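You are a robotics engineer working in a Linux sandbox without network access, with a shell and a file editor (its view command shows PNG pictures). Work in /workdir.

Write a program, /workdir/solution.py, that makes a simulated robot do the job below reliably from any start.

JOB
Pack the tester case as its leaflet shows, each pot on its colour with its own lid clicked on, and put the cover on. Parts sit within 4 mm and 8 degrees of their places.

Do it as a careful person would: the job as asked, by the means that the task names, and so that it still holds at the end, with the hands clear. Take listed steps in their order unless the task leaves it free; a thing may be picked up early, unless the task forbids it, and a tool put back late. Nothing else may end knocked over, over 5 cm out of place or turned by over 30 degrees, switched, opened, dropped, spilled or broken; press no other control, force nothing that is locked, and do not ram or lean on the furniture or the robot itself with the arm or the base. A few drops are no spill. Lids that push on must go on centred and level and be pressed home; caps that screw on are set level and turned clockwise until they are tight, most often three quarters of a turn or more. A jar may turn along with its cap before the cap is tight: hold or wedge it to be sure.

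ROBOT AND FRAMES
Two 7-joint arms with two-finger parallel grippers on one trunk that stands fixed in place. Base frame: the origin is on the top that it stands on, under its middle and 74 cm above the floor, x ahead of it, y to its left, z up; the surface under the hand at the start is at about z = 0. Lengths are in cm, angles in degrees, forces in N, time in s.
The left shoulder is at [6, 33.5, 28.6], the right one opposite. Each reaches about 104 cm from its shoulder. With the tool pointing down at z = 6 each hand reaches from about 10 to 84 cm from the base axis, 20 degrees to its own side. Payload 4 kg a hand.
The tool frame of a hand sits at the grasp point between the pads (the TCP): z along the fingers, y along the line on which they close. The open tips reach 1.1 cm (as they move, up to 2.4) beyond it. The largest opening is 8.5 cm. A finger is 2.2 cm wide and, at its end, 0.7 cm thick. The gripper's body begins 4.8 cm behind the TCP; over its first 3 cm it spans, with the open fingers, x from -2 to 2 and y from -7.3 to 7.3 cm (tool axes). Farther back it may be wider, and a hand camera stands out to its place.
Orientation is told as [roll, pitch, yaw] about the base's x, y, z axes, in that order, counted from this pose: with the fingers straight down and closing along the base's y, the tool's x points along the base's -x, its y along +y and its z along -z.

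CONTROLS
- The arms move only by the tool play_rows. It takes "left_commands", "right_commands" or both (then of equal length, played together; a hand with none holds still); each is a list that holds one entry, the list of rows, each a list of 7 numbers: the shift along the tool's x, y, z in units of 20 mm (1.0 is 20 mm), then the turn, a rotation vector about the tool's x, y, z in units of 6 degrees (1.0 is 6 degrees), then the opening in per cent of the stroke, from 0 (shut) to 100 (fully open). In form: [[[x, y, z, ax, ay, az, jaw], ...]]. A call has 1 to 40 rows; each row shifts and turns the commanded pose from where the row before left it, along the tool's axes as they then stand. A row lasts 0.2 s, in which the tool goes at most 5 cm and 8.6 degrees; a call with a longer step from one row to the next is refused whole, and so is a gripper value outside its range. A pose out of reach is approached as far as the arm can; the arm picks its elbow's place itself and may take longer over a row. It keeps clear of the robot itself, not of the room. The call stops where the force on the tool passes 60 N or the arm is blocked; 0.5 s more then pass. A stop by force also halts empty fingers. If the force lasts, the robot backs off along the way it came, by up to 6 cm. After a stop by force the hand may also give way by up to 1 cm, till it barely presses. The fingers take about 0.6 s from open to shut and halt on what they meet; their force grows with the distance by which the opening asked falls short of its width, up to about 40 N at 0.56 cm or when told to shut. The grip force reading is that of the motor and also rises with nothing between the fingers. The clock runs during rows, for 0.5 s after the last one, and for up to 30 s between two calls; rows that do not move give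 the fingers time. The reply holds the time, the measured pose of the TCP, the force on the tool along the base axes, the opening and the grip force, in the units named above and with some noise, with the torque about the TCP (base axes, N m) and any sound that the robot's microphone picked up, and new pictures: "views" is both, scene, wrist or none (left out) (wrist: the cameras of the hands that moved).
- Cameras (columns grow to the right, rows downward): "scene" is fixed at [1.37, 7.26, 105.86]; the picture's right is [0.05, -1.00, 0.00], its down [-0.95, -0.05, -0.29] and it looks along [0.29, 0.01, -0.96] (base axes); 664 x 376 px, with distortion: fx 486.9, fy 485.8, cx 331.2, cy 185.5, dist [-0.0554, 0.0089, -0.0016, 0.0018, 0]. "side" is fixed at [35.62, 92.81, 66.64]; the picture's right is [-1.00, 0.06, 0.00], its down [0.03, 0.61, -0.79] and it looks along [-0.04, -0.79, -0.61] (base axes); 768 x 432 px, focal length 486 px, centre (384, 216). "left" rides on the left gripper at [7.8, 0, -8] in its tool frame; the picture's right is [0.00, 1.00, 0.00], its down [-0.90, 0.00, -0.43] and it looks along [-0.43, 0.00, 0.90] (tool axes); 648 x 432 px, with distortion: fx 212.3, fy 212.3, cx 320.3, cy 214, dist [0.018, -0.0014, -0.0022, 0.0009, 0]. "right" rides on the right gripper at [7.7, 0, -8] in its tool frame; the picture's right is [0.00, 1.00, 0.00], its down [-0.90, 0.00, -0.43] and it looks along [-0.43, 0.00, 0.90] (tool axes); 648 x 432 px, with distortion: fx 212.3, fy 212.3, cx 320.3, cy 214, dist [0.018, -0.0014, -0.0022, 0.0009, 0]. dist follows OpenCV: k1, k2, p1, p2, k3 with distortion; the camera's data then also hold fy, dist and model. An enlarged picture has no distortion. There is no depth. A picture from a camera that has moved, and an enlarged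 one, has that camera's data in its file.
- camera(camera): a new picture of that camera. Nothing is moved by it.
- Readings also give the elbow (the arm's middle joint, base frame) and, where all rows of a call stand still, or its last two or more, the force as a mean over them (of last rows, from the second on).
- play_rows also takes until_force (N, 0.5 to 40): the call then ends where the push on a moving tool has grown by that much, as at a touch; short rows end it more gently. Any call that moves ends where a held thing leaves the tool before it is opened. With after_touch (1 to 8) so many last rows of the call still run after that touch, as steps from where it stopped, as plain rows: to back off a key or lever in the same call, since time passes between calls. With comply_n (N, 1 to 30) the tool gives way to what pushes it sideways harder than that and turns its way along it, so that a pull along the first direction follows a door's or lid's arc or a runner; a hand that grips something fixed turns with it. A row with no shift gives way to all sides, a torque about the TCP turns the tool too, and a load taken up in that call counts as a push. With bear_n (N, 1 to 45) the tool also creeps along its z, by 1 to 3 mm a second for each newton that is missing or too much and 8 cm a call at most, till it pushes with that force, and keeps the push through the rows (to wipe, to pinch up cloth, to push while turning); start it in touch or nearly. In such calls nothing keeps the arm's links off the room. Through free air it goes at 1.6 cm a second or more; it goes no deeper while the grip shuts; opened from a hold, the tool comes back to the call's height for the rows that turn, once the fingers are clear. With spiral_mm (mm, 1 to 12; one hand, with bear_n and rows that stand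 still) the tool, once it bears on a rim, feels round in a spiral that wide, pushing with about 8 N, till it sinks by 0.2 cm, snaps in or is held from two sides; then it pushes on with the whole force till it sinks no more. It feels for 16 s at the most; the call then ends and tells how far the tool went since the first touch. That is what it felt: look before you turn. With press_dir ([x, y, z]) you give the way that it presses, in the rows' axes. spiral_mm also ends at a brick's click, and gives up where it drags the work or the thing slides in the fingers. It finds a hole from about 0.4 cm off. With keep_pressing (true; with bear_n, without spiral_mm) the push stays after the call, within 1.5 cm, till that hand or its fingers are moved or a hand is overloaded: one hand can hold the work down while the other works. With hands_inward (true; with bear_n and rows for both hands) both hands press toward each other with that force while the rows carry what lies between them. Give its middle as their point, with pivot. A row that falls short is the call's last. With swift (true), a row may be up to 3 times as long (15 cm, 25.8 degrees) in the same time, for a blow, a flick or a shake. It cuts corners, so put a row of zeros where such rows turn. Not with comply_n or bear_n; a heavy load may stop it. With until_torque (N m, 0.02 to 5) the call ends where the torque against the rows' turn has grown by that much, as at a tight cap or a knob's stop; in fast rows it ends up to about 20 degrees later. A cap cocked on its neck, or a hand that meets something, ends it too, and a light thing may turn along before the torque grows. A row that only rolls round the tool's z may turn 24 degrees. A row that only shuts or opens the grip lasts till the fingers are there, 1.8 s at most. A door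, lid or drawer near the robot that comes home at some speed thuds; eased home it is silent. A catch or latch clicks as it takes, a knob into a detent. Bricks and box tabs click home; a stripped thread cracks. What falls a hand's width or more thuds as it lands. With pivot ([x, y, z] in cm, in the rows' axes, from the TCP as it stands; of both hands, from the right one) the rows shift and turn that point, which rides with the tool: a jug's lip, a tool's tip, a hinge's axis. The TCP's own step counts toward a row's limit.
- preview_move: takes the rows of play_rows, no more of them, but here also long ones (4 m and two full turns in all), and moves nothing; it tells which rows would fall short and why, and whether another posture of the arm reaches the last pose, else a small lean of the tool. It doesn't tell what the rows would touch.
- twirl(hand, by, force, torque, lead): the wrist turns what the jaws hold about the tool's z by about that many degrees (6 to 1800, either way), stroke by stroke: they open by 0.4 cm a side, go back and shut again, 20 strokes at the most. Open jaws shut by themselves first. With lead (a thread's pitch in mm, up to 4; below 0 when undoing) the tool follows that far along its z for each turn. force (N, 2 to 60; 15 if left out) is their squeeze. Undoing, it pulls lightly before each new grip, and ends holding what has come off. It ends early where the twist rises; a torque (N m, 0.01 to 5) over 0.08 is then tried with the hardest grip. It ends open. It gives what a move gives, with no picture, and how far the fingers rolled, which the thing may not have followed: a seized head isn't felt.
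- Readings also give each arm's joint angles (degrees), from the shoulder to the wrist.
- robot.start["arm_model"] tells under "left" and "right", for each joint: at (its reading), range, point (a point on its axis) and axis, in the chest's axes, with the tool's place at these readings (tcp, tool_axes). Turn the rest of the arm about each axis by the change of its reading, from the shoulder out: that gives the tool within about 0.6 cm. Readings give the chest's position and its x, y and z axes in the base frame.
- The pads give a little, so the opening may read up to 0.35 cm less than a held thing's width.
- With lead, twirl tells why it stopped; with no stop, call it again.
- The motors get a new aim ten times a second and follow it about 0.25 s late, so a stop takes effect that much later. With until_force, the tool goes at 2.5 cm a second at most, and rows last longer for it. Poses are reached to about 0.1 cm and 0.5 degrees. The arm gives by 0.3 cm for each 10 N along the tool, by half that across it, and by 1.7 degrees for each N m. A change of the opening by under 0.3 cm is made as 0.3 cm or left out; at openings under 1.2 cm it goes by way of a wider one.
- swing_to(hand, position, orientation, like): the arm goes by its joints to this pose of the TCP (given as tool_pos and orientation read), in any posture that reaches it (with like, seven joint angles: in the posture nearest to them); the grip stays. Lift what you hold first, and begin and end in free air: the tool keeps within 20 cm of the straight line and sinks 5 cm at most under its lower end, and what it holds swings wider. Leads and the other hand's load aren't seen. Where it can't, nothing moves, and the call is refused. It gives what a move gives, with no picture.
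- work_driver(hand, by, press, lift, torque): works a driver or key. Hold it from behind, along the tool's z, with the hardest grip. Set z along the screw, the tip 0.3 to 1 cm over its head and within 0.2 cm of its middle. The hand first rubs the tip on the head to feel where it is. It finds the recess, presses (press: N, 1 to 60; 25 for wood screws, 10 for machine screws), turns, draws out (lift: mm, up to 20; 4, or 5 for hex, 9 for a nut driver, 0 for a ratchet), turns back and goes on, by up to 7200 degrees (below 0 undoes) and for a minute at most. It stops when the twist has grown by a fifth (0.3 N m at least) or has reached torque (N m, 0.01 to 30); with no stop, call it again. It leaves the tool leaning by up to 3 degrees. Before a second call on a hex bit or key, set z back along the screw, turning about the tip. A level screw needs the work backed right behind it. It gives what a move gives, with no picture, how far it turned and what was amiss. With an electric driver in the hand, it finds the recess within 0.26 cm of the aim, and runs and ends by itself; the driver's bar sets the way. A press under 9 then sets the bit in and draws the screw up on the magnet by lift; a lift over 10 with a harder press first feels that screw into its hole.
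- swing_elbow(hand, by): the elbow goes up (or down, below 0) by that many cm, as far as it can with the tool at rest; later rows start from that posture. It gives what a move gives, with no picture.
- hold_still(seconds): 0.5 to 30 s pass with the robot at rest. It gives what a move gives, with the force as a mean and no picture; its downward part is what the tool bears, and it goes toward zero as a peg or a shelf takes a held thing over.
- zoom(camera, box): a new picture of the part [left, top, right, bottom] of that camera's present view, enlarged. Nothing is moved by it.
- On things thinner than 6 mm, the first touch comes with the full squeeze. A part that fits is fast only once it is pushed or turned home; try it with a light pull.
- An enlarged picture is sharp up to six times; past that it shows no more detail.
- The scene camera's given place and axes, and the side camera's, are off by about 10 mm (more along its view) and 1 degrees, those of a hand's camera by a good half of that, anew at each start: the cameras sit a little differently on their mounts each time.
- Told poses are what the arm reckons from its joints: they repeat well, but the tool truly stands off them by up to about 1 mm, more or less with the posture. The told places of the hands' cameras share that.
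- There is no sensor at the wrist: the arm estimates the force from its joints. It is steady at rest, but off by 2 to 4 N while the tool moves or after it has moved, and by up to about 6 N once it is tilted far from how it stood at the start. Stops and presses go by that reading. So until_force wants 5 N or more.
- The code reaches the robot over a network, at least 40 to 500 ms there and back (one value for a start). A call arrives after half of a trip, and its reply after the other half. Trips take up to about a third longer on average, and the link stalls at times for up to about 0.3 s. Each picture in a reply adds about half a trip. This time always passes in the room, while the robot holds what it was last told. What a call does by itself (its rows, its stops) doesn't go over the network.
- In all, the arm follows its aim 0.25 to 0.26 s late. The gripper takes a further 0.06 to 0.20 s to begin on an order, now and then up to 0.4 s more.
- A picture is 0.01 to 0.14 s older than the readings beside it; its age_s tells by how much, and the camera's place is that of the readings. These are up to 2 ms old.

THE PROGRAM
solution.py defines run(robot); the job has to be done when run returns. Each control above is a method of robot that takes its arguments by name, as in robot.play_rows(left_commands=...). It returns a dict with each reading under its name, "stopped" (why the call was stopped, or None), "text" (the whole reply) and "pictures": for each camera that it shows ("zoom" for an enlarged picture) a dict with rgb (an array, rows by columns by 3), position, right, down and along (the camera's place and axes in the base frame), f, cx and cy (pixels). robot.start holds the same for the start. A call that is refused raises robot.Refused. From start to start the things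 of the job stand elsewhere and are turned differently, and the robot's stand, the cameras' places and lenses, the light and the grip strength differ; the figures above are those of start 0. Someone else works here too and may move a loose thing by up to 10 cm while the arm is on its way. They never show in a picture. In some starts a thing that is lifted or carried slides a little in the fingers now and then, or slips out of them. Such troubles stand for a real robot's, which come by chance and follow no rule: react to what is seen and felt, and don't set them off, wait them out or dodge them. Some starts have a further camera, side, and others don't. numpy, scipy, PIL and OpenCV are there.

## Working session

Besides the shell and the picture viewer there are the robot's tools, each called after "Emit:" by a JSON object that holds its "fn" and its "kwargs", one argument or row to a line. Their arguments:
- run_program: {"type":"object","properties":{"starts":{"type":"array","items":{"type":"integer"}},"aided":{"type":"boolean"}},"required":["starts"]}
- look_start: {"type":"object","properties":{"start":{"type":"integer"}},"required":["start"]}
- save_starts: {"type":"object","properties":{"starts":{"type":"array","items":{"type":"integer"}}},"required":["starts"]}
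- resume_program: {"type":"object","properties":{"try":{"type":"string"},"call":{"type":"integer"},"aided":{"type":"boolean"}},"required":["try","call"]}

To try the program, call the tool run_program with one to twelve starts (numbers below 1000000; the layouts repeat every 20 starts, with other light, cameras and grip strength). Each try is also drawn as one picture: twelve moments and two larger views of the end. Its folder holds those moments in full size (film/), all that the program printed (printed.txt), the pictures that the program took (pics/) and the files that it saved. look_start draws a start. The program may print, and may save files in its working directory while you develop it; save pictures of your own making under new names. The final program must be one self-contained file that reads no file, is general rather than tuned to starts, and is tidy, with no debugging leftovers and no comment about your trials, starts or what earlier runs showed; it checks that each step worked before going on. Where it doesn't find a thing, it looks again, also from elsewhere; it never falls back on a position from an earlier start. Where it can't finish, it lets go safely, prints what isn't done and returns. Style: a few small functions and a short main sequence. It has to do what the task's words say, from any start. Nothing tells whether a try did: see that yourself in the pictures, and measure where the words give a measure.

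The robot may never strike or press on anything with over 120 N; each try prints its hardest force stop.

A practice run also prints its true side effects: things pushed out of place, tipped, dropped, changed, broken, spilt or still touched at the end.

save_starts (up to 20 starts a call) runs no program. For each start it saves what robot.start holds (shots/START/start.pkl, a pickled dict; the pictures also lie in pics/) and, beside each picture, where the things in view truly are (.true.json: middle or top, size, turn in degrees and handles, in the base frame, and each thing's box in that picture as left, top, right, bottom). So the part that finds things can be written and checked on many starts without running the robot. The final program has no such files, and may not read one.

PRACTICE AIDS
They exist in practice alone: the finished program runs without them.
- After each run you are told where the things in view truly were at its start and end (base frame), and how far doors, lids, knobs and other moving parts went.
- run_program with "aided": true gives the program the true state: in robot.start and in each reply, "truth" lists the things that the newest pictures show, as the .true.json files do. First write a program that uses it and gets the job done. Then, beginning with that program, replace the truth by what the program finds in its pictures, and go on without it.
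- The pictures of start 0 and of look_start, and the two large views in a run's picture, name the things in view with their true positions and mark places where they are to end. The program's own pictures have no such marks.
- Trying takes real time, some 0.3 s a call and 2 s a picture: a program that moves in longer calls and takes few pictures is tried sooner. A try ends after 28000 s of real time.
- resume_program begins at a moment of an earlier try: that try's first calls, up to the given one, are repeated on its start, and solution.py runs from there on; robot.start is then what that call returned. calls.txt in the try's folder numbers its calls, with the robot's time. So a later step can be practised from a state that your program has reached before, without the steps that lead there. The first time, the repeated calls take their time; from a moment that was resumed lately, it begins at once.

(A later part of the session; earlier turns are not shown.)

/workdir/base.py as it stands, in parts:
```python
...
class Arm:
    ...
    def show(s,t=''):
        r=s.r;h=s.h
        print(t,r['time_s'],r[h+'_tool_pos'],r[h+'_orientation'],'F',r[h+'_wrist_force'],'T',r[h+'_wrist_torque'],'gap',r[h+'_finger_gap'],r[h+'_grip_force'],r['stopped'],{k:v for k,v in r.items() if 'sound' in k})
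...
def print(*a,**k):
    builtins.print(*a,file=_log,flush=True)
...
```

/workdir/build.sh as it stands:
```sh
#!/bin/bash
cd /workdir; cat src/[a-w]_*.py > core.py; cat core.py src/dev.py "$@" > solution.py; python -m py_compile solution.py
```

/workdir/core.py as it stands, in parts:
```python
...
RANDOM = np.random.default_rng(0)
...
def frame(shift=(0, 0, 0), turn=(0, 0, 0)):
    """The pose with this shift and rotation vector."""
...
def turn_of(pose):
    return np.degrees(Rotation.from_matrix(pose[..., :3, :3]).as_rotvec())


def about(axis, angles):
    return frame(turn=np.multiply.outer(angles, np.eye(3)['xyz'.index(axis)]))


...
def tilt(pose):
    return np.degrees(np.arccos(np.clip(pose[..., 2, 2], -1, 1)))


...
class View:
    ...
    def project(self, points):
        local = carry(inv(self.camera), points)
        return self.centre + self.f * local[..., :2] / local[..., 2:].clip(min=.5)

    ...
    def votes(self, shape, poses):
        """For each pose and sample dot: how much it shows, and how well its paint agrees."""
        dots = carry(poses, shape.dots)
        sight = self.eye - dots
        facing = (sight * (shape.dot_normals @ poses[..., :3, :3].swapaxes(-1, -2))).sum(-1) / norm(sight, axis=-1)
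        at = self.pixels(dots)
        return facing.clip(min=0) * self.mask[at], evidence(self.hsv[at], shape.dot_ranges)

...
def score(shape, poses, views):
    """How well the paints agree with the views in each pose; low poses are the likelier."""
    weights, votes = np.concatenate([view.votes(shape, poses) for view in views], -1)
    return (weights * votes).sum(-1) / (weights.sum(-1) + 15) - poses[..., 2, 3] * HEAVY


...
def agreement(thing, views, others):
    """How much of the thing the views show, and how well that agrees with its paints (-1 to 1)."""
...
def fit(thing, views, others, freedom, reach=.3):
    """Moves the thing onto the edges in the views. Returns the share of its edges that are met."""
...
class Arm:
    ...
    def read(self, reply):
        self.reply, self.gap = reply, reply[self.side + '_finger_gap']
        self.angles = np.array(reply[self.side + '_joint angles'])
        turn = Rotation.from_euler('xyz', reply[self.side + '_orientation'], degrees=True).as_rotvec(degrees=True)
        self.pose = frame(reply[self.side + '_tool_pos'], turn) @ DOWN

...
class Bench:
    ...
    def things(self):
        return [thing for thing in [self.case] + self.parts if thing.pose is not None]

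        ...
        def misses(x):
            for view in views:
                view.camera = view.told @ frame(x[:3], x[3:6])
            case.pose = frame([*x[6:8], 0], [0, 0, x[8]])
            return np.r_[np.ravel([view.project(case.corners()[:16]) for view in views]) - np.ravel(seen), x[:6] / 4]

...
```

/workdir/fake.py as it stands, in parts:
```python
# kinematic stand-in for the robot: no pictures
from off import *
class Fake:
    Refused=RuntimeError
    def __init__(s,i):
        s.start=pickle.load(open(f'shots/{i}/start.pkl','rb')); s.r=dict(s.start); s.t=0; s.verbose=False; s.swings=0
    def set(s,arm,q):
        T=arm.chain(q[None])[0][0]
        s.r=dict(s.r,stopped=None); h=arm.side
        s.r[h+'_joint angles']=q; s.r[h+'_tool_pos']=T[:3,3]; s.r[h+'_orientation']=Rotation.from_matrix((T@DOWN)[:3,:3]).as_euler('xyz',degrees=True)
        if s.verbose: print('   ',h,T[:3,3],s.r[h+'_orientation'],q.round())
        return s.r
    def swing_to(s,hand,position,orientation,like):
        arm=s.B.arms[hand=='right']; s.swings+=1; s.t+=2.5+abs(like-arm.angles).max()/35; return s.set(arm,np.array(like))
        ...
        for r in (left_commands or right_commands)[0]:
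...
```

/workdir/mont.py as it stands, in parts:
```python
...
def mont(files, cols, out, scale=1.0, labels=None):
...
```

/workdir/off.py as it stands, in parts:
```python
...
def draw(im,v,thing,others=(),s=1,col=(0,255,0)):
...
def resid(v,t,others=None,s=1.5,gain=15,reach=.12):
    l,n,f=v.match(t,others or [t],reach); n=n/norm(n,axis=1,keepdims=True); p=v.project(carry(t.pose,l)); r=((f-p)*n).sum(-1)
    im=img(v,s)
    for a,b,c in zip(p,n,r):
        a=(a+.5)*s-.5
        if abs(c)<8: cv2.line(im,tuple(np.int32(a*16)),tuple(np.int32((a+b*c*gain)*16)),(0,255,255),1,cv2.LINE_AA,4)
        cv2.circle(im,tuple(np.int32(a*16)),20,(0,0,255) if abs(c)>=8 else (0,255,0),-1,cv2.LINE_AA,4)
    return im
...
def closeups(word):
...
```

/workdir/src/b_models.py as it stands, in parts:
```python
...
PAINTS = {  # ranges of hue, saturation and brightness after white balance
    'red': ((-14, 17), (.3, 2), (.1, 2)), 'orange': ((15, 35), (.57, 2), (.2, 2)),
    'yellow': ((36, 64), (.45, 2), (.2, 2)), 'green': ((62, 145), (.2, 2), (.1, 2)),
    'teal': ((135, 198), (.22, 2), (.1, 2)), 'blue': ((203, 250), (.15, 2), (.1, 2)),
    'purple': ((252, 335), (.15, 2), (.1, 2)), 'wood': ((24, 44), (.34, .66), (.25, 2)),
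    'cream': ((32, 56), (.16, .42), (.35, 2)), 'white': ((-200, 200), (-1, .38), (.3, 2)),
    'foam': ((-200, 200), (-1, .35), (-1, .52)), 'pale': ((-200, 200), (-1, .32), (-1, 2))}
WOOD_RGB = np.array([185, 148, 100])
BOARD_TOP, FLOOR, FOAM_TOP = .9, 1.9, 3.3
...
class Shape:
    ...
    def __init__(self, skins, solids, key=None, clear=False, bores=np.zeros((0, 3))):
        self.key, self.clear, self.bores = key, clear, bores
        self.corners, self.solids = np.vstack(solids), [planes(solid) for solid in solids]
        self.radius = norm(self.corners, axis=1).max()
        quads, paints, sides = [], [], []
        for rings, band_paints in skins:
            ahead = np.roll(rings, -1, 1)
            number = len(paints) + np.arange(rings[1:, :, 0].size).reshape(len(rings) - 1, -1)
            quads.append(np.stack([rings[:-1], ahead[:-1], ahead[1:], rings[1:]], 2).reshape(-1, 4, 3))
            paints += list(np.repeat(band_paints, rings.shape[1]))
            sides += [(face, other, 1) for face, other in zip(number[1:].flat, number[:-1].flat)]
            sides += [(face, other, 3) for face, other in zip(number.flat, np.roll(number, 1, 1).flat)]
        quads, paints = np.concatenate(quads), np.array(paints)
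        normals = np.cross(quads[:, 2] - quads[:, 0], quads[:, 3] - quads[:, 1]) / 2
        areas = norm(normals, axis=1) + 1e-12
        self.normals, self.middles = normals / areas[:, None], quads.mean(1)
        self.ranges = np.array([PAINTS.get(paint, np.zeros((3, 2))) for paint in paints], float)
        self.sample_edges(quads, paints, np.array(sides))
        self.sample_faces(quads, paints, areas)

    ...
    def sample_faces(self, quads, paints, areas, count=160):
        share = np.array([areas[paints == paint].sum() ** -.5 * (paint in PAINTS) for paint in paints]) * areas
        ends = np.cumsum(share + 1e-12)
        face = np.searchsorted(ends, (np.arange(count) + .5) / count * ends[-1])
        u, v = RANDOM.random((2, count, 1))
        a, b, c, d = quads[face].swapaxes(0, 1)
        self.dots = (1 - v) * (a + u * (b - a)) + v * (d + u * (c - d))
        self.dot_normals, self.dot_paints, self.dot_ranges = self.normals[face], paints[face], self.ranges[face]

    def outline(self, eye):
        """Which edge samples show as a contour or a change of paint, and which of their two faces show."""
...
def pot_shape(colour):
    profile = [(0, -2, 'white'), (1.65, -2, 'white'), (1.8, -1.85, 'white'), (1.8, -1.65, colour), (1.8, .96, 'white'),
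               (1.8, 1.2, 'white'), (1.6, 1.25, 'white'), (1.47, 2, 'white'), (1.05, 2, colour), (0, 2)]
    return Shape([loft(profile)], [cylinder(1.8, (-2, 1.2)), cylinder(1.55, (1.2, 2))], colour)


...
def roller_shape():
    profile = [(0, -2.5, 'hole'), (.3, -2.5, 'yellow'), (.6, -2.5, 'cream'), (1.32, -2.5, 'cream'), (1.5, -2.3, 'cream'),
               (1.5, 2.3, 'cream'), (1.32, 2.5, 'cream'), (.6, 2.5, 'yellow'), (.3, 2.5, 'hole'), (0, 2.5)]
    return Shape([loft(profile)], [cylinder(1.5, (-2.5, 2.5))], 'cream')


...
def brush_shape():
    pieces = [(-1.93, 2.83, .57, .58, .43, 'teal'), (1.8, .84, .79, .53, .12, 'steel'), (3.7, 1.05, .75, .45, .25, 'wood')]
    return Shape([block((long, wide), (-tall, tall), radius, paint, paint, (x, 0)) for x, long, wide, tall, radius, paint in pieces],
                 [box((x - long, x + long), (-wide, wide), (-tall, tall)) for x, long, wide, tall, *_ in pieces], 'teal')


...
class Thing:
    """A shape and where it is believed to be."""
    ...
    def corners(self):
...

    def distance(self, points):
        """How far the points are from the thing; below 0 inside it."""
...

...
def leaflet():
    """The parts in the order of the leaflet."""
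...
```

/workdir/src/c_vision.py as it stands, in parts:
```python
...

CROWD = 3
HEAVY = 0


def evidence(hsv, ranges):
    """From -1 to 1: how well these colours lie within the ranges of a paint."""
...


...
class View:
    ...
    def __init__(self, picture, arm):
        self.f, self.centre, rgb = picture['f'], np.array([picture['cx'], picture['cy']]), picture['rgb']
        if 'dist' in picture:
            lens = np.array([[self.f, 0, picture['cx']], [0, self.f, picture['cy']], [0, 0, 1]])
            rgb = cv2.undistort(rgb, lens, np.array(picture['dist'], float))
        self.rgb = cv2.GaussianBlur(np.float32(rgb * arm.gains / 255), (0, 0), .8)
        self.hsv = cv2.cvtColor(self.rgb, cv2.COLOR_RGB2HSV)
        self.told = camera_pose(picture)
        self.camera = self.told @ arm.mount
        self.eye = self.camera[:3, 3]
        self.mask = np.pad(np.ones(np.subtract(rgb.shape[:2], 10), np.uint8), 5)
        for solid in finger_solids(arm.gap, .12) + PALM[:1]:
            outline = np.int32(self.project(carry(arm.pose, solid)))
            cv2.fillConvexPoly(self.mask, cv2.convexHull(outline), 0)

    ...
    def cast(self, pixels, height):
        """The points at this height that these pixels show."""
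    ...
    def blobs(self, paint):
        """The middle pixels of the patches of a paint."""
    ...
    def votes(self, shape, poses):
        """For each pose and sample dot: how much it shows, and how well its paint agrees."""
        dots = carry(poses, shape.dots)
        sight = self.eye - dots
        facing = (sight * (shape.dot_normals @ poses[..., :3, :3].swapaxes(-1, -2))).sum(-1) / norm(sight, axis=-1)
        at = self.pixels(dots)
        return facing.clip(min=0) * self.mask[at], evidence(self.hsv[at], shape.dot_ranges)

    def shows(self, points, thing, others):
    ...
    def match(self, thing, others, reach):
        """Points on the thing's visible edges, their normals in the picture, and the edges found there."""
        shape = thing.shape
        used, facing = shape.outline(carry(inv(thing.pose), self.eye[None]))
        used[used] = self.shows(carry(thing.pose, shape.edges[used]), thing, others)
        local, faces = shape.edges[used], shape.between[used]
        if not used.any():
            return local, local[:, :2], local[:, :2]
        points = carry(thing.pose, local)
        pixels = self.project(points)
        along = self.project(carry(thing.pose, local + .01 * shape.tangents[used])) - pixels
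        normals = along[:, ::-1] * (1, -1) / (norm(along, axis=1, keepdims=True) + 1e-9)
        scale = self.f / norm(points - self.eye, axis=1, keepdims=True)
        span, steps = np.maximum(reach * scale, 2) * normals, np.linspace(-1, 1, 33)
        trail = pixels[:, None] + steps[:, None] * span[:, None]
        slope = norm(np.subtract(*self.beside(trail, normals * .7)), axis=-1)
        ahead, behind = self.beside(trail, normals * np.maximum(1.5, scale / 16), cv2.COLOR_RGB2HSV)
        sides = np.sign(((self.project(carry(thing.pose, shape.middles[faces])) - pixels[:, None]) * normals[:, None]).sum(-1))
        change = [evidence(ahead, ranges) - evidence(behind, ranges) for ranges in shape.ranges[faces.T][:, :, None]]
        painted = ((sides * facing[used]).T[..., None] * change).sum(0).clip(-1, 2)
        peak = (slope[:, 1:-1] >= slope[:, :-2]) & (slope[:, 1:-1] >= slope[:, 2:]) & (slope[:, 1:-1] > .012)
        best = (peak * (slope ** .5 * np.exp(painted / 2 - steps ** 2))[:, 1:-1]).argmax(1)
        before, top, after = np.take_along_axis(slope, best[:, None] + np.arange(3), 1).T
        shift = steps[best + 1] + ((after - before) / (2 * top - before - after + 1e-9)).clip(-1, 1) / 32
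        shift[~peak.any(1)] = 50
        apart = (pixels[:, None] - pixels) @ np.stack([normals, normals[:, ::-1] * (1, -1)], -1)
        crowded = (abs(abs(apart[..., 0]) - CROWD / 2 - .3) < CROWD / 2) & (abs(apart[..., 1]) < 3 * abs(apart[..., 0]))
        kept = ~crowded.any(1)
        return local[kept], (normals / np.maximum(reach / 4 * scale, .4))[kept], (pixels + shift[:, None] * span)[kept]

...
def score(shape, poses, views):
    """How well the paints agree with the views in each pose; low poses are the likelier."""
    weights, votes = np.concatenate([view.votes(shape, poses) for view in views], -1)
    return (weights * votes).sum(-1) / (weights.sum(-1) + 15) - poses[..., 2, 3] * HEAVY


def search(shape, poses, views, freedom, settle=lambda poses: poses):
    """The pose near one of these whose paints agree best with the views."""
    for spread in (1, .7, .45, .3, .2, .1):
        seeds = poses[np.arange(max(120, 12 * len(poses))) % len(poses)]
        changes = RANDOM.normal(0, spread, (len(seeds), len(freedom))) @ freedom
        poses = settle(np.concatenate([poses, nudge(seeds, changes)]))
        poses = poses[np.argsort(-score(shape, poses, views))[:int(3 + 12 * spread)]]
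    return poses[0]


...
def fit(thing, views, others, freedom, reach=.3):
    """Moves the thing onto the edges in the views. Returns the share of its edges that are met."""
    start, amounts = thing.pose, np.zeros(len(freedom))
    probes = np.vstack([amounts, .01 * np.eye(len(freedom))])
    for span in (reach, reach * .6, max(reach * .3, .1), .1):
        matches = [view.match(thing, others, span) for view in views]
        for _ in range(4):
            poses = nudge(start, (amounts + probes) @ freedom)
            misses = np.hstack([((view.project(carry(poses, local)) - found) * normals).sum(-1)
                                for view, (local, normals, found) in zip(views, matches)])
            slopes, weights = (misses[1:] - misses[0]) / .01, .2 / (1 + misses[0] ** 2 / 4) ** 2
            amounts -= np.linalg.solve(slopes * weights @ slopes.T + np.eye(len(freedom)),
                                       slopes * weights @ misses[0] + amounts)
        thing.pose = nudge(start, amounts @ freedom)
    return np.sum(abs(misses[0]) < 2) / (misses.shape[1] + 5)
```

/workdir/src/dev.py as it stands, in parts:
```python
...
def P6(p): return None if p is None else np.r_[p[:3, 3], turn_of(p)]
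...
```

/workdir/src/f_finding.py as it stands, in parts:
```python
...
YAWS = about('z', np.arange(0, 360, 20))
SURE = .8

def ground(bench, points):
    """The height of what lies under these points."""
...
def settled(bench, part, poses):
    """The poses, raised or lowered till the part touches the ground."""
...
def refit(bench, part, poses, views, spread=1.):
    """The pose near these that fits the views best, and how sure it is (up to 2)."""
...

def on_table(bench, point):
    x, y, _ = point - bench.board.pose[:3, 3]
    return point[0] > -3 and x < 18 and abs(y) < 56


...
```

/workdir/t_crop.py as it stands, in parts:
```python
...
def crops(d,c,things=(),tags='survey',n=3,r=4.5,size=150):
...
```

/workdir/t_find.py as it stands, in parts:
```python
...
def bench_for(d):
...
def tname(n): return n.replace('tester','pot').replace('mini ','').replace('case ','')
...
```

View /workdir/tmp/a.png

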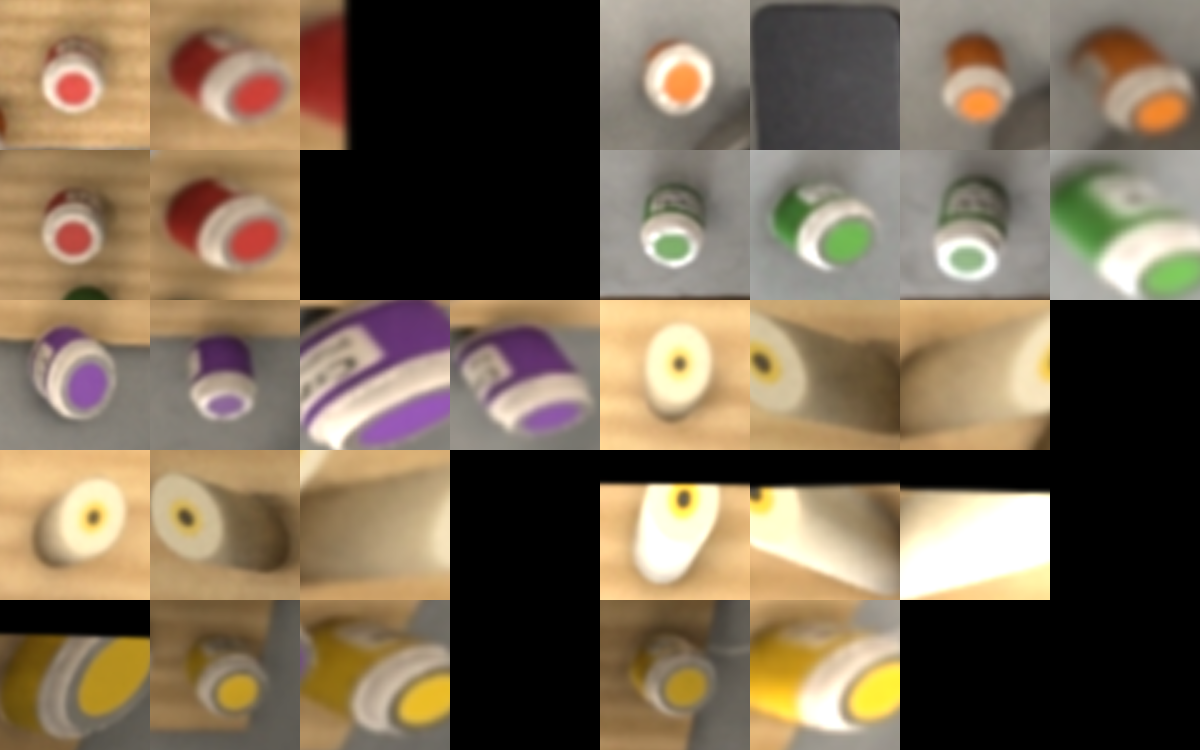

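```bash
cd /workdir && python - <<'E'
s=open('src/b_models.py').read()
s=s.replace("""    'cream': ((32, 56), (.16, .42), (.35, 2)), 'white': ((-200, 200), (-1, .38), (.3, 2)),
    'foam': ((-200, 200), (-1, .35), (-1, .52)), 'pale': ((-200, 200), (-1, .32), (-1, 2))}""","""    'cream': ((35, 66), (.13, .38), (.45, 2)), 'white': ((-200, 200), (-1, .4), (.3, 2)),
    'dark': ((-200, 200), (-1, 2), (-1, .55)), 'pale': ((-200, 200), (-1, .32), (-1, 2))}""")
s=s.replace("'foam'","'dark'").replace("'hole'","'dark'").replace(".12, 'steel')",".12, 'pale')")
s=s.replace("""(1.32, -2.5, 'cream'), (1.5, -2.3, 'cream'),
               (1.5, 2.3, 'cream'),""","""(1.32, -2.5, 'white'), (1.5, -2.3, 'white'),
               (1.5, 2.3, 'white'),""")
# label with text patch
s=s.replace("""    profile = [(0, -2, 'white'), (1.65, -2, 'white'), (1.8, -1.85, 'white'), (1.8, -1.65, colour), (1.8, .96, 'white'),
               (1.8, 1.2, 'white'),""","""    label = [colour] * 27 + ['pale'] * 13
    profile = [(0, -2, 'white'), (1.65, -2, 'white'), (1.8, -1.85, 'white'), (1.8, -1.65, colour), (1.8, -1.3, label),
               (1.8, .62, colour), (1.8, .96, 'white'), (1.8, 1.2, 'white'),""")
s=s.replace("paints += list(np.repeat(band_paints, rings.shape[1]))","paints += [face for paint in band_paints for face in np.broadcast_to(paint, rings.shape[1])]")
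open('src/b_models.py','w').write(s)
E
./build.sh; python - <<'E'
import sys; sys.path.insert(0,'/workdir')
from t_find import *
from mont import mont
ims=[]
P={p.name:p for p in leaflet()}
for v,t in list(closeups('tester')):
    if t['tilt']>1: continue
    p=P[tname(t['name'])]; th=Thing('',p.shape); poses=frame(t['centre'])@about('z',np.arange(0,360,5)); th.pose=poses[score(p.shape,poses,[v]).argmax()]
    s=fit(th,[v],[th],np.diag([.3,.3,.1,.1,.1,3])); c=np.array([t['centre']]); k=300/(6*v.f/norm(v.eye-c))
    w,_=v.votes(p.shape,th.pose)
    if w[p.shape.dot_paints=='pale'].sum()<3: continue
    print(round((turn_of(th.pose)[2]-t['yaw'])%360),s.round(2),np.round(agreement(th,[v],[th]),2))
    ims.append(cv2.getRectSubPix(draw(img(v,k),v,th,s=k),(300,300),tuple(map(float,(v.project(c)[0]+.5)*k-.5))))
mont(ims[:8],4,'/workdir/tmp/a.png')
E
```

```text
321 0.88 [33.05  0.82]
326 0.92 [33.85  0.94]
327 0.91 [35.75  0.92]
252 0.82 [34.2   0.69]
```

View /workdir/tmp/a.png

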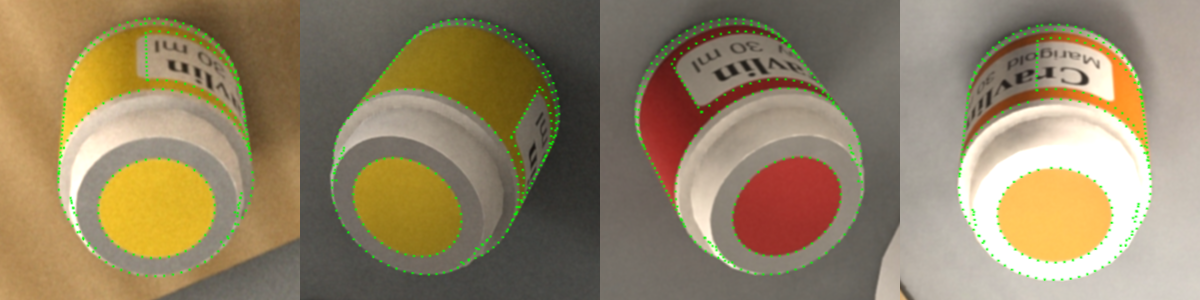

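```bash
cd /workdir && python - <<'E'
s=open('src/c_vision.py').read()
s=s.replace("CROWD = 3\nHEAVY = 0\n","CROWD = 3\n").replace(" - poses[..., 2, 3] * HEAVY","").replace("How well the paints agree with the views in each pose; low poses are the likelier.","How well the paints agree with the views in each pose.")
s=s.replace('''"""The pose near one of these whose paints agree best with the views."""''','''"""The pose near one of these whose paints agree best with the views; low poses are the likelier."""''')
s=s.replace("poses = poses[np.argsort(-score(shape, poses, views))[:int(3 + 12 * spread)]]","poses = poses[np.argsort(poses[:, 2, 3] / 6 - score(shape, poses, views))[:int(3 + 12 * spread)]]")
s=s.replace("(slope[:, 1:-1] > .012)","(slope[:, 1:-1] > .018)")
open('src/c_vision.py','w').write(s)
s=open('src/f_finding.py').read()
a=s.index("def on_table(")
s=s[:a]+'''def vacant(bench, point):
    """Whether this point is over the table and in no known part."""
    x, y, _ = point - bench.board.pose[:3, 3]
    return (point[0] > -3 and x < 18 and abs(y) < 56
            and all(part.distance(point[None])[0] > .3 for part in bench.parts if part.pose is not None))


def seeing(bench, point, views):
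    """The views that show this point best."""
    views = [view for view in views if view.shows(point[None], None, bench.fixed[2:] + bench.things()[1:])[0]]
    return sorted(views, key=lambda view: norm(view.eye - point) / view.f)[:2]


def candidates(bench, part, views):
    """Poses in which the views show a part like this one, and how sure they are."""
    shape, spots, guesses, found = part.shape, [], [], []
    key = shape.dots[shape.dot_paints == shape.key].mean(0)
    height = (shape.corners[:, 2].max() + key[2]) / 2 - shape.corners[:, 2].min()
    for view in views:
        pixels = view.blobs(shape.key)
        for spot in view.cast(pixels, ground(bench, view.cast(pixels, height + 2))[:, None] + height):
            if all(norm(spot - other) > 1.2 for other in spots) and vacant(bench, spot) and seeing(bench, spot, [view]):
                spots.append(spot)
    for spot in spots:
        best = seeing(bench, spot, views)
        for rest in part.rests:
            jitter = RANDOM.normal(0, .6, (6 * len(YAWS), 3))
            poses = settled(bench, part, frame(spot + jitter) @ np.tile(YAWS, (6, 1, 1)) @ rest @ frame(-key))
            scores = score(shape, poses, best)
            guesses.append((scores.max(), poses[np.argsort(-scores)[:5]], best))
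    guesses.sort(key=lambda guess: -guess[0])
    return [refit(bench, part, poses, best) for top, poses, best in guesses[:8] if top > 0]


def look(bench, views):
    """Forgets the parts that are no longer in their places, and takes note of the ones that show."""
    for part in bench.parts:
        if part.pose is not None:
            shown, agreed = agreement(part, views, bench.fixed[2:] + bench.things())
            if shown > 12 and agreed < 0:
                part.pose, part.packed = None, False
    for least in (1.45, SURE):
        for part in sorted(bench.parts, key=lambda part: (len(part.rests), -part.shape.radius)):
            if part.pose is None:
                found = [(sure, pose) for pose, sure in candidates(bench, part, views) if vacant(bench, pose[:3, 3])]
                sure, pose = max(found, key=lambda pair: pair[0], default=(0, None))
                if sure > (least if len(part.rests) == 1 else SURE) - .2 * part.shape.clear:
                    part.pose, part.sure = pose, sure
'''
open('src/f_finding.py','w').write(s)
E
./build.sh; cat > t_look.py <<'E'
from t_find import *
def one(d):
    B,T=bench_for(d); V=views(d,'survey',mount=MOUNTS[d]); t0=time.time(); look(B,V); out=[]
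    for p in B.parts:
        tt=[t for t in T if tname(t['name'])==p.name]
        if p.pose is None: out.append((d[14:],p.name,-1,99,0,0,None,tt)); continue
        t=min(tt,key=lambda t:norm(p.pose[:3,3]-t['centre']),default=None)
        tl=tilt(p.pose); tl=min(tl,180-tl) if p.name=='roller' else tl
        out.append((d[14:],p.name,p.sure,norm(p.pose[:3,3]-t['centre']) if t else 0,tl,t['tilt'] if t else 0,p.pose,tt))
    return out,time.time()-t0
if __name__=='__main__':
  from multiprocessing import Pool
  cv2.setNumThreads(1)
  O=Pool(2).map(one,NEW[int(sys.argv[1]):int(sys.argv[2])]); R=sum([o[0] for o in O],[]); print('time',np.mean([o[1] for o in O]))
  for n in dict.fromkeys(r[1] for r in R): print(n,np.sort([r[2] for r in R if r[1]==n])[[0,1,5,-1]],end='; ')
  print()
  for r in R:
      if r[3]>.6 or abs(r[4]-r[5])>8: print(r[0],r[1],'sure %.2f err %.1f tilt %.0f true %.0f'%r[2:6],None if r[6] is None else r[6][:3,3],[t['centre'] for t in r[7]])
E
export OMP_NUM_THREADS=1 OPENBLAS_NUM_THREADS=1; time python t_look.py 0 12
```

```text
time 10.968927721182505
red pot [0.84 0.86 1.08 1.46]; orange pot [0.84 1.08 1.44 1.61]; yellow pot [-1.    0.9   1.17  1.57]; green pot [1.14 1.19 1.51 1.74]; blue pot [0.86 0.87 0.96 1.66]; purple pot [0.98 1.1  1.45 1.68]; red lid [1.38 1.66 1.77 1.84]; orange lid [1.43 1.52 1.76 1.85]; yellow lid [1.65 1.69 1.75 1.81]; green lid [1.7  1.75 1.79 1.84]; blue lid [1.46 1.52 1.6  1.69]; purple lid [1.47 1.63 1.77 1.86]; roller [1.11 1.19 1.29 1.6 ]; swatch book [1.5  1.56 1.67 1.87]; brush [1.53 1.55 1.58 1.77]; cover [1.16 1.23 1.28 1.48]; 
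10 orange pot sure 0.84 err 6.2 tilt 180 true 0 [15.13  6.34  2.  ] [[9.2, 4.5, 2.0]]
10 yellow pot sure 1.21 err 0.4 tilt 10 true 0 [ 25.4  -34.3    3.18] [[25.7, -34.3, 2.9]]
10 blue pot sure 0.98 err 23.3 tilt 180 true 0 [36.3  12.87  5.3 ] [[32.0, -9.9, 2.9]]
10 roller sure 1.29 err 27.6 tilt 89 true 0 [45.29 49.29  1.46] [[48.2, 3.3, 3.4], [35.5, 23.6, 3.4]]
10 brush sure 1.55 err 0.1 tilt 8 true 0 [43.65 21.01  1.56] [[43.6, 20.9, 1.5], [50.8, 11.5, 1.5]]
12 red pot sure 0.98 err 38.2 tilt 168 true 0 [40.01 24.39  5.65] [[27.2, -11.5, 2.9]]
12 blue pot sure 0.88 err 23.2 tilt 180 true 0 [35.67 19.21  5.3 ] [[32.7, -3.7, 2.9]]
13 cover sure 1.26 err 0.7 tilt 2 true 0 [31.5  44.77  4.55] [[31.7, 44.3, 5.0]]
14 red pot sure 1.22 err 1.0 tilt 27 true 0 [ 23.14 -36.04   3.52] [[23.1, -35.2, 2.9]]
14 blue pot sure 0.97 err 65.2 tilt 175 true 0 [48.19 49.65  2.1 ] [[32.7, -13.7, 2.9]]
14 purple pot sure 1.10 err 3.1 tilt 180 true 0 [ 13.44 -22.66   2.  ] [[13.2, -19.6, 2.0]]
14 cover sure 1.16 err 0.6 tilt 2 true 3 [28.68 42.64  4.55] [[28.9, 42.2, 4.9]]
16 red pot sure 1.18 err 20.6 tilt 31 true 0 [ 44.87 -38.31   2.64] [[32.7, -21.7, 2.9]]
16 yellow pot sure 1.24 err 0.3 tilt 9 true 0 [ 26.85 -36.77   3.14] [[26.9, -36.6, 2.9]]
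16 green pot sure 1.14 err 42.9 tilt 158 true 0 [35.55 13.77  5.74] [[3.1, -14.0, 2.0]]
17 red pot sure 1.46 err 0.6 tilt 13 true 19 [ 32.17 -29.5    2.35] [[32.4, -28.9, 2.4]]
17 orange pot sure 1.35 err 0.6 tilt 10 true 16 [18.2  -2.43  2.32] [[18.7, -2.1, 2.4]]
17 yellow pot sure -1.00 err 99.0 tilt 0 true 0 None [[8.0, -21.6, 2.0]]
17 cover sure 1.28 err 0.8 tilt 2 true 0 [26.71 47.75  4.6 ] [[27.2, 47.3, 5.0]]
19 red pot sure 0.89 err 36.6 tilt 171 true 0 [ 42.37 -30.16   2.22] [[6.6, -22.5, 2.0]]
19 blue pot sure 0.87 err 6.8 tilt 180 true 0 [41.65 -6.1   2.9 ] [[35.7, -2.9, 2.9]]
19 purple pot sure 0.98 err 1.9 tilt 178 true 19 [ 19.02 -15.88   2.07] [[19.0, -17.8, 2.4]]
19 cover sure 1.27 err 0.9 tilt 1 true 0 [31.32 49.75  4.6 ] [[31.5, 49.0, 5.0]]
2 red pot sure 0.86 err 0.4 tilt 14 true 0 [ 22.04 -31.96   3.24] [[22.0, -31.8, 2.9]]
2 orange pot sure 1.09 err 49.4 tilt 180 true 0 [30.49 49.7   2.87] [[7.0, 6.3, 2.0]]
2 green pot sure 1.44 err 1.8 tilt 151 true 0 [ 16.3  -25.06   3.41] [[18.0, -25.3, 2.9]]
2 blue pot sure 1.09 err 0.4 tilt 180 true 0 [29.3  -9.82  2.9 ] [[29.3, -10.2, 2.9]]
2 roller sure 1.24 err 25.8 tilt 89 true 0 [18.43 15.31  4.82] [[43.2, 8.3, 3.4], [41.6, 1.3, 3.4]]
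2 roller sure 1.11 err 46.6 tilt 89 true 0 [40.01 54.77  1.48] [[43.2, 8.3, 3.4], [41.6, 1.3, 3.4]]
2 brush sure 1.65 err 0.3 tilt 9 true 0 [45.51 21.59  1.64] [[29.8, 28.7, 1.5], [45.7, 21.8, 1.5]]
2 cover sure 1.23 err 1.0 tilt 3 true 3 [23.85 46.46  4.56] [[24.8, 46.2, 4.9]]
3 red pot sure 0.84 err 25.0 tilt 179 true 0 [ 46.15 -34.18   2.04] [[29.6, -15.5, 2.9]]
3 green pot sure 1.51 err 0.4 tilt 15 true 0 [ 22.19 -25.83   3.29] [[22.3, -25.8, 2.9]]
3 blue pot sure 0.86 err 0.4 tilt 180 true 0 [32.72 -4.64  2.9 ] [[32.7, -5.0, 2.9]]
3 purple pot sure 1.31 err 0.8 tilt 5 true 20 [18.22 -8.38  2.15] [[19.0, -8.2, 2.4]]
3 roller sure 1.32 err 49.6 tilt 90 true 0 [  7.52 -30.23   1.5 ] [[48.0, 31.1, 3.4], [48.9, -3.0, 3.4]]
3 roller sure 1.19 err 30.2 tilt 83 true 0 [23.12 48.19  1.92] [[48.0, 31.1, 3.4], [48.9, -3.0, 3.4]]
3 cover sure 1.25 err 0.6 tilt 3 true 0 [27.23 40.86  4.64] [[27.7, 41.0, 5.0]]
5 green pot sure 1.19 err 3.0 tilt 180 true 0 [ 14.43 -11.52   2.  ] [[14.4, -14.5, 2.0]]
5 blue pot sure 1.08 err 23.8 tilt 180 true 0 [35.4  19.26  5.3 ] [[31.8, -4.1, 2.9]]
5 roller sure 1.51 err 49.1 tilt 90 true 0 [  7.37 -28.43   1.5 ] [[46.4, 16.8, 3.4], [45.2, 2.8, 3.4]]
5 roller sure 1.22 err 50.0 tilt 90 true 0 [ -0.72 -17.     1.5 ] [[46.4, 16.8, 3.4], [45.2, 2.8, 3.4]]
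5 cover sure 1.36 err 1.4 tilt 3 true 0 [27.24 49.3   4.57] [[28.2, 48.4, 5.0]]
7 red pot sure 1.08 err 69.1 tilt 178 true 0 [47.86 55.8   3.  ] [[29.4, -10.8, 2.9]]
7 yellow pot sure 0.90 err 5.8 tilt 180 true 0 [ 17.13 -19.98   2.  ] [[13.3, -24.3, 2.0]]
7 roller sure 1.43 err 41.6 tilt 90 true 0 [ 6.61 27.44  1.5 ] [[46.7, 16.4, 3.4], [47.1, 8.2, 3.4]]
7 cover sure 1.29 err 0.7 tilt 2 true 0 [28.37 47.28  4.58] [[28.3, 46.7, 5.0]]
9 red pot sure 1.17 err 76.1 tilt 168 true 0 [49.04 56.14  3.15] [[32.6, -18.2, 2.9]]
9 orange pot sure 1.11 err 35.8 tilt 83 true 19 [ 50.91 -25.27   2.96] [[19.0, -9.0, 2.4]]
9 purple pot sure 1.37 err 0.9 tilt 162 true 0 [ 22.93 -15.52   3.29] [[23.7, -15.6, 2.9]]
9 brush sure 1.72 err 0.2 tilt 11 true 0 [50.54 26.85  1.59] [[33.7, -3.0, 1.5], [50.7, 26.8, 1.5]]
9 cover sure 1.40 err 0.6 tilt 1 true 0 [30.18 45.53  4.56] [[30.6, 45.5, 5.0]]
real	1m7.600s
user	2m10.282s
sys	0m3.063s
```

```bash
cd /workdir && python - <<'E'
s=open('src/b_models.py').read()
s=s.replace("""    'cream': ((35, 66), (.13, .38), (.45, 2)), 'white'""","""    'cream': ((33, 66), (.14, .42), (.35, 2)), 'white'""")
s=s.replace("""(1.32, -2.5, 'white'), (1.5, -2.3, 'white'),
               (1.5, 2.3, 'white'),""","""(1.32, -2.5, 'cream'), (1.5, -2.3, 'cream'),
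               (1.5, 2.3, 'cream'),""")
s=s.replace("WOOD_RGB =","COMMON = {'white': .25, 'pale': .25, 'cream': .5}  # paints that count for less where they are met\nWOOD_RGB =")
s=s.replace("""        share = np.array([areas[paints == paint].sum() ** -.5 * (paint in PAINTS) for paint in paints]) * areas
""","""        kinds = np.unique(np.char.add(paints, np.where(abs(self.normals[:, 2]) > .9, ' end', '')), return_inverse=True)[1]
        share = areas / np.bincount(kinds, areas)[kinds] ** .5 * np.isin(paints, list(PAINTS))
""")
s=s.replace("""self.normals[face], paints[face], self.ranges[face]
""","""self.normals[face], paints[face], self.ranges[face]
        self.dot_worths = np.array([COMMON.get(paint, 1) for paint in self.dot_paints])
""")
open('src/b_models.py','w').write(s)
s=open('src/c_vision.py').read()
s=s.replace("return facing.clip(min=0) * self.mask[at], evidence(self.hsv[at], shape.dot_ranges)","return facing.clip(min=0) * self.mask[at] * ~self.glare[at], evidence(self.hsv[at], shape.dot_ranges).clip(max=shape.dot_worths)")
s=s.replace("        self.hsv = cv2.cvtColor(self.rgb, cv2.COLOR_RGB2HSV)\n","        self.hsv, self.glare = cv2.cvtColor(self.rgb, cv2.COLOR_RGB2HSV), rgb.min(-1) > 235\n")
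s=s.replace("Points on the thing's visible edges, their normals in the picture, and the edges found there.","Points on the thing's visible edges, their normals in the picture, the edges found there and their strength.")
s=s.replace("return local, local[:, :2], local[:, :2]","return local, local[:, :2], local[:, :2], local[:, 0]")
s=s.replace("""        kept = ~crowded.any(1)
        return local[kept], (normals / np.maximum(reach / 4 * scale, .4))[kept], (pixels + shift[:, None] * span)[kept]""","""        found = local, normals / np.maximum(reach / 4 * scale, .4), pixels + shift[:, None] * span, (top / .08).clip(max=1)
        return [item[~crowded.any(1)] for item in found]""")
s=s.replace("(slope[:, 1:-1] > .018)","(slope[:, 1:-1] > .012)")
s=s.replace("for view, (local, normals, found) in zip","for view, (local, normals, found, _) in zip")
s=s.replace("return np.sum(abs(misses[0]) < 2) / (misses.shape[1] + 5)","return np.hstack([match[3] for match in matches]) @ (abs(misses[0]) < 2) / (misses.shape[1] + 5)")
open('src/c_vision.py','w').write(s)
s=open('src/f_finding.py').read()
s=s.replace("and all(part.distance(point[None])[0] > .3 for part in bench.parts if part.pose is not None))","and all(thing.distance(point[None])[0] > .3 for thing in bench.fixed[2:] + bench.things()[1:]))")
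s=s.replace("SURE = .8","SURE = .6").replace("(1.45, SURE)","(1.3, SURE)").replace("- .2 * part.shape.clear","- .5 * part.shape.clear")
open('src/f_finding.py','w').write(s)
s=open('off.py').read()
s=s.replace("l,n,f=v.match","l,n,f,_=v.match")
open('off.py','w').write(s)
E
./build.sh;export OMP_NUM_THREADS=1 OPENBLAS_NUM_THREADS=1; time python t_look.py 0 12
```

```text
time 12.685214539368948
red pot [-1.    0.63  0.88  1.32]; orange pot [-1.    0.87  1.23  1.41]; yellow pot [-1.    0.68  0.99  1.33]; green pot [-1.   -1.    1.2   1.43]; blue pot [-1.   -1.    0.7   1.36]; purple pot [0.64 0.85 1.12 1.4 ]; red lid [0.75 1.35 1.77 1.82]; orange lid [1.47 1.49 1.74 1.87]; yellow lid [1.66 1.67 1.75 1.82]; green lid [1.71 1.76 1.77 1.83]; blue lid [1.45 1.5  1.59 1.63]; purple lid [1.46 1.62 1.78 1.87]; roller [0.88 0.91 0.97 1.35]; swatch book [1.31 1.31 1.58 1.68]; brush [1.33 1.38 1.45 1.61]; cover [0.57 0.61 0.69 0.92]; 
10 blue pot sure -1.00 err 99.0 tilt 0 true 0 None [[32.0, -9.9, 2.9]]
10 cover sure 0.57 err 0.8 tilt 2 true 0 [28.65 39.22  4.56] [[29.1, 38.7, 5.0]]
12 red pot sure -1.00 err 99.0 tilt 0 true 0 None [[27.2, -11.5, 2.9]]
12 red lid sure 1.35 err 0.7 tilt 29 true 0 [ 38.4  -27.32   1.29] [[38.3, -26.7, 1.5]]
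13 red pot sure 1.16 err 0.6 tilt 8 true 18 [ 18.38 -25.65   2.22] [[18.9, -25.5, 2.4]]
13 roller sure 0.99 err 19.0 tilt 90 true 0 [39.33 33.47  2.4 ] [[46.8, 16.0, 3.4], [47.0, 8.5, 3.4]]
13 cover sure 0.63 err 1.2 tilt 3 true 0 [31.54 45.4   4.57] [[31.7, 44.3, 5.0]]
14 red pot sure 0.86 err 0.6 tilt 20 true 0 [ 23.   -35.5    3.39] [[23.1, -35.2, 2.9]]
14 green pot sure 1.03 err 0.5 tilt 7 true 20 [ 18.61 -22.18   2.2 ] [[19.1, -22.2, 2.4]]
14 roller sure 0.99 err 0.5 tilt 10 true 0 [51.53  5.24  3.78] [[51.3, -8.7, 3.4], [51.5, 4.9, 3.4]]
16 green pot sure -1.00 err 99.0 tilt 0 true 0 None [[3.1, -14.0, 2.0]]
17 yellow pot sure -1.00 err 99.0 tilt 0 true 0 None [[8.0, -21.6, 2.0]]
17 cover sure 0.66 err 25.2 tilt 0 true 0 [11.44 66.88  4.12] [[27.2, 47.3, 5.0]]
19 red pot sure 0.89 err 37.8 tilt 87 true 0 [ 44.11 -27.44   2.72] [[6.6, -22.5, 2.0]]
19 blue pot sure -1.00 err 99.0 tilt 0 true 0 None [[35.7, -2.9, 2.9]]
19 purple pot sure 0.64 err 0.8 tilt 15 true 19 [ 18.27 -18.19   2.4 ] [[19.0, -17.8, 2.4]]
19 red lid sure 0.75 err 52.0 tilt 4 true 21 [38.5  23.68  3.99] [[43.5, -28.0, 1.2]]
19 cover sure 0.66 err 0.7 tilt 2 true 0 [31.71 49.49  4.59] [[31.5, 49.0, 5.0]]
2 red pot sure 0.63 err 51.4 tilt 90 true 0 [34.21 18.13  5.05] [[22.0, -31.8, 2.9]]
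2 orange pot sure -1.00 err 99.0 tilt 0 true 0 None [[7.0, 6.3, 2.0]]
2 green pot sure -1.00 err 99.0 tilt 0 true 0 None [[18.0, -25.3, 2.9]]
3 green pot sure 1.27 err 0.7 tilt 16 true 0 [ 21.88 -26.2    3.31] [[22.3, -25.8, 2.9]]
3 blue pot sure -1.00 err 99.0 tilt 0 true 0 None [[32.7, -5.0, 2.9]]
3 purple pot sure 1.12 err 0.7 tilt 4 true 20 [18.41 -8.39  2.07] [[19.0, -8.2, 2.4]]
3 cover sure 0.61 err 0.7 tilt 2 true 0 [27.46 41.49  4.59] [[27.7, 41.0, 5.0]]
5 blue pot sure 0.70 err 62.3 tilt 27 true 0 [46.75 56.37  3.48] [[31.8, -4.1, 2.9]]
9 orange pot sure 1.10 err 37.0 tilt 39 true 19 [ 52.   -25.59   3.58] [[19.0, -9.0, 2.4]]
9 cover sure 0.83 err 0.6 tilt 2 true 0 [30.31 45.79  4.55] [[30.6, 45.5, 5.0]]
real	1m18.090s
user	2m30.907s
sys	0m3.117s
```

```bash
cd /workdir && python - <<'E'
from t_crop import *
ims=[]
for i,n in [(10,'blue pot'),(12,'red pot'),(2,'green pot'),(16,'green pot'),(2,'orange pot'),(17,'yellow pot')]:
    d='runs/010_start%d'%i; B,T=bench_for(d); V=views(d,'survey',mount=MOUNTS[d]); p=[p for p in B.parts if p.name==n][0]; t=[t for t in T if tname(t['name'])==n][0]
    c=np.array(t['centre']); S=seeing(B,c+(0,0,1),V); poses=frame(c)@YAWS
    print(i,n,len(S),score(p.shape,poses,S).max() if S else None,vacant(B,c))
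    for v in V:
        b=v.cast(v.blobs(p.shape.key),c[2]+1); print('  ',v in S,b[norm(b-c,axis=1)<4].round(1).tolist(),end='')
    print()
    if S:
        p.pose,s=refit(B,p,poses,S); print('   refit',P6(p.pose),s,agreement(p,S,[p]))
    ims+=crops(i,c,[p] if S else [],n=3,size=200,r=3.5)
mont(ims,6,'tmp/a.png')
E
```

```text
10 blue pot 2 0.2839989511846103 True
   True [[31.7, -9.4, 3.9]]   False []   False []   True [[31.7, -10.3, 3.9]]   False [[32.2, -6.6, 3.9], [31.6, -11.3, 3.9]]
   refit [31.84 -9.65  2.9   0.    0.    2.35] 0.39058400820274564 (np.float64(83.62558162256732), np.float64(0.3999252648044777))
12 red pot 2 0.34117918635055505 True
   True [[26.8, -11.5, 3.9]]   False [[25.5, -10.6, 3.9]]   False []   True [[28.2, -9.1, 3.9], [26.7, -12.5, 3.9]]   False [[27.8, -7.8, 3.9]]
   refit [ 27.05 -11.6    2.9    0.     0.   -86.79] 0.5739152206159467 (np.float64(79.34678546661782), np.float64(0.42171454699943384))
2 green pot 2 0.38585625967447335 True
   True [[20.1, -24.5, 3.9], [17.2, -25.7, 3.9]]   True [[18.6, -25.6, 3.9], [15.7, -25.5, 3.9]]   False [[18.9, -23.0, 3.9], [17.1, -23.7, 3.9]]   False [[19.9, -23.3, 3.9], [17.1, -26.8, 3.9]]   False []
   refit [ 17.96 -25.32   2.96   0.15   3.21 179.11] 0.4779491958432334 (np.float64(84.16696492826105), np.float64(0.4893063642109085))
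16 green pot 2 0.3824840283499556 True
   False []   True [[2.2, -13.8, 3.0]]   True [[3.9, -11.5, 3.0], [2.6, -14.7, 3.0]]   False []   False [[4.9, -10.7, 3.0], [1.5, -15.8, 3.0]]
   refit [  3.13 -13.86   2.     0.     0.    23.81] 0.48092313110542556 (np.float64(86.9880173515707), np.float64(0.49198035819824976))
2 orange pot 2 0.2803413344230674 True
   False []   False []   True [[6.7, 6.0, 3.0]]   True [[9.5, 6.5, 3.0], [5.8, 6.0, 3.0]]   False [[9.3, 7.9, 3.0], [6.2, 4.6, 3.0]]
   refit [  6.79   6.44   2.     0.     0.   177.47] 0.41999140808454494 (np.float64(78.8079525379087), np.float64(0.4306500128207235))
17 yellow pot 2 0.28525630165181437 True
   True [[10.0, -19.7, 3.0], [6.6, -21.8, 3.0]]   True [[8.7, -19.3, 3.0], [7.6, -22.1, 3.0]]   False [[9.1, -18.4, 3.0], [7.0, -23.3, 3.0]]   False []   False []
   refit [  7.92 -21.58   2.     0.     0.    19.81] 0.39850713424858003 (np.float64(85.37395176731054), np.float64(0.4078427015029745))
```

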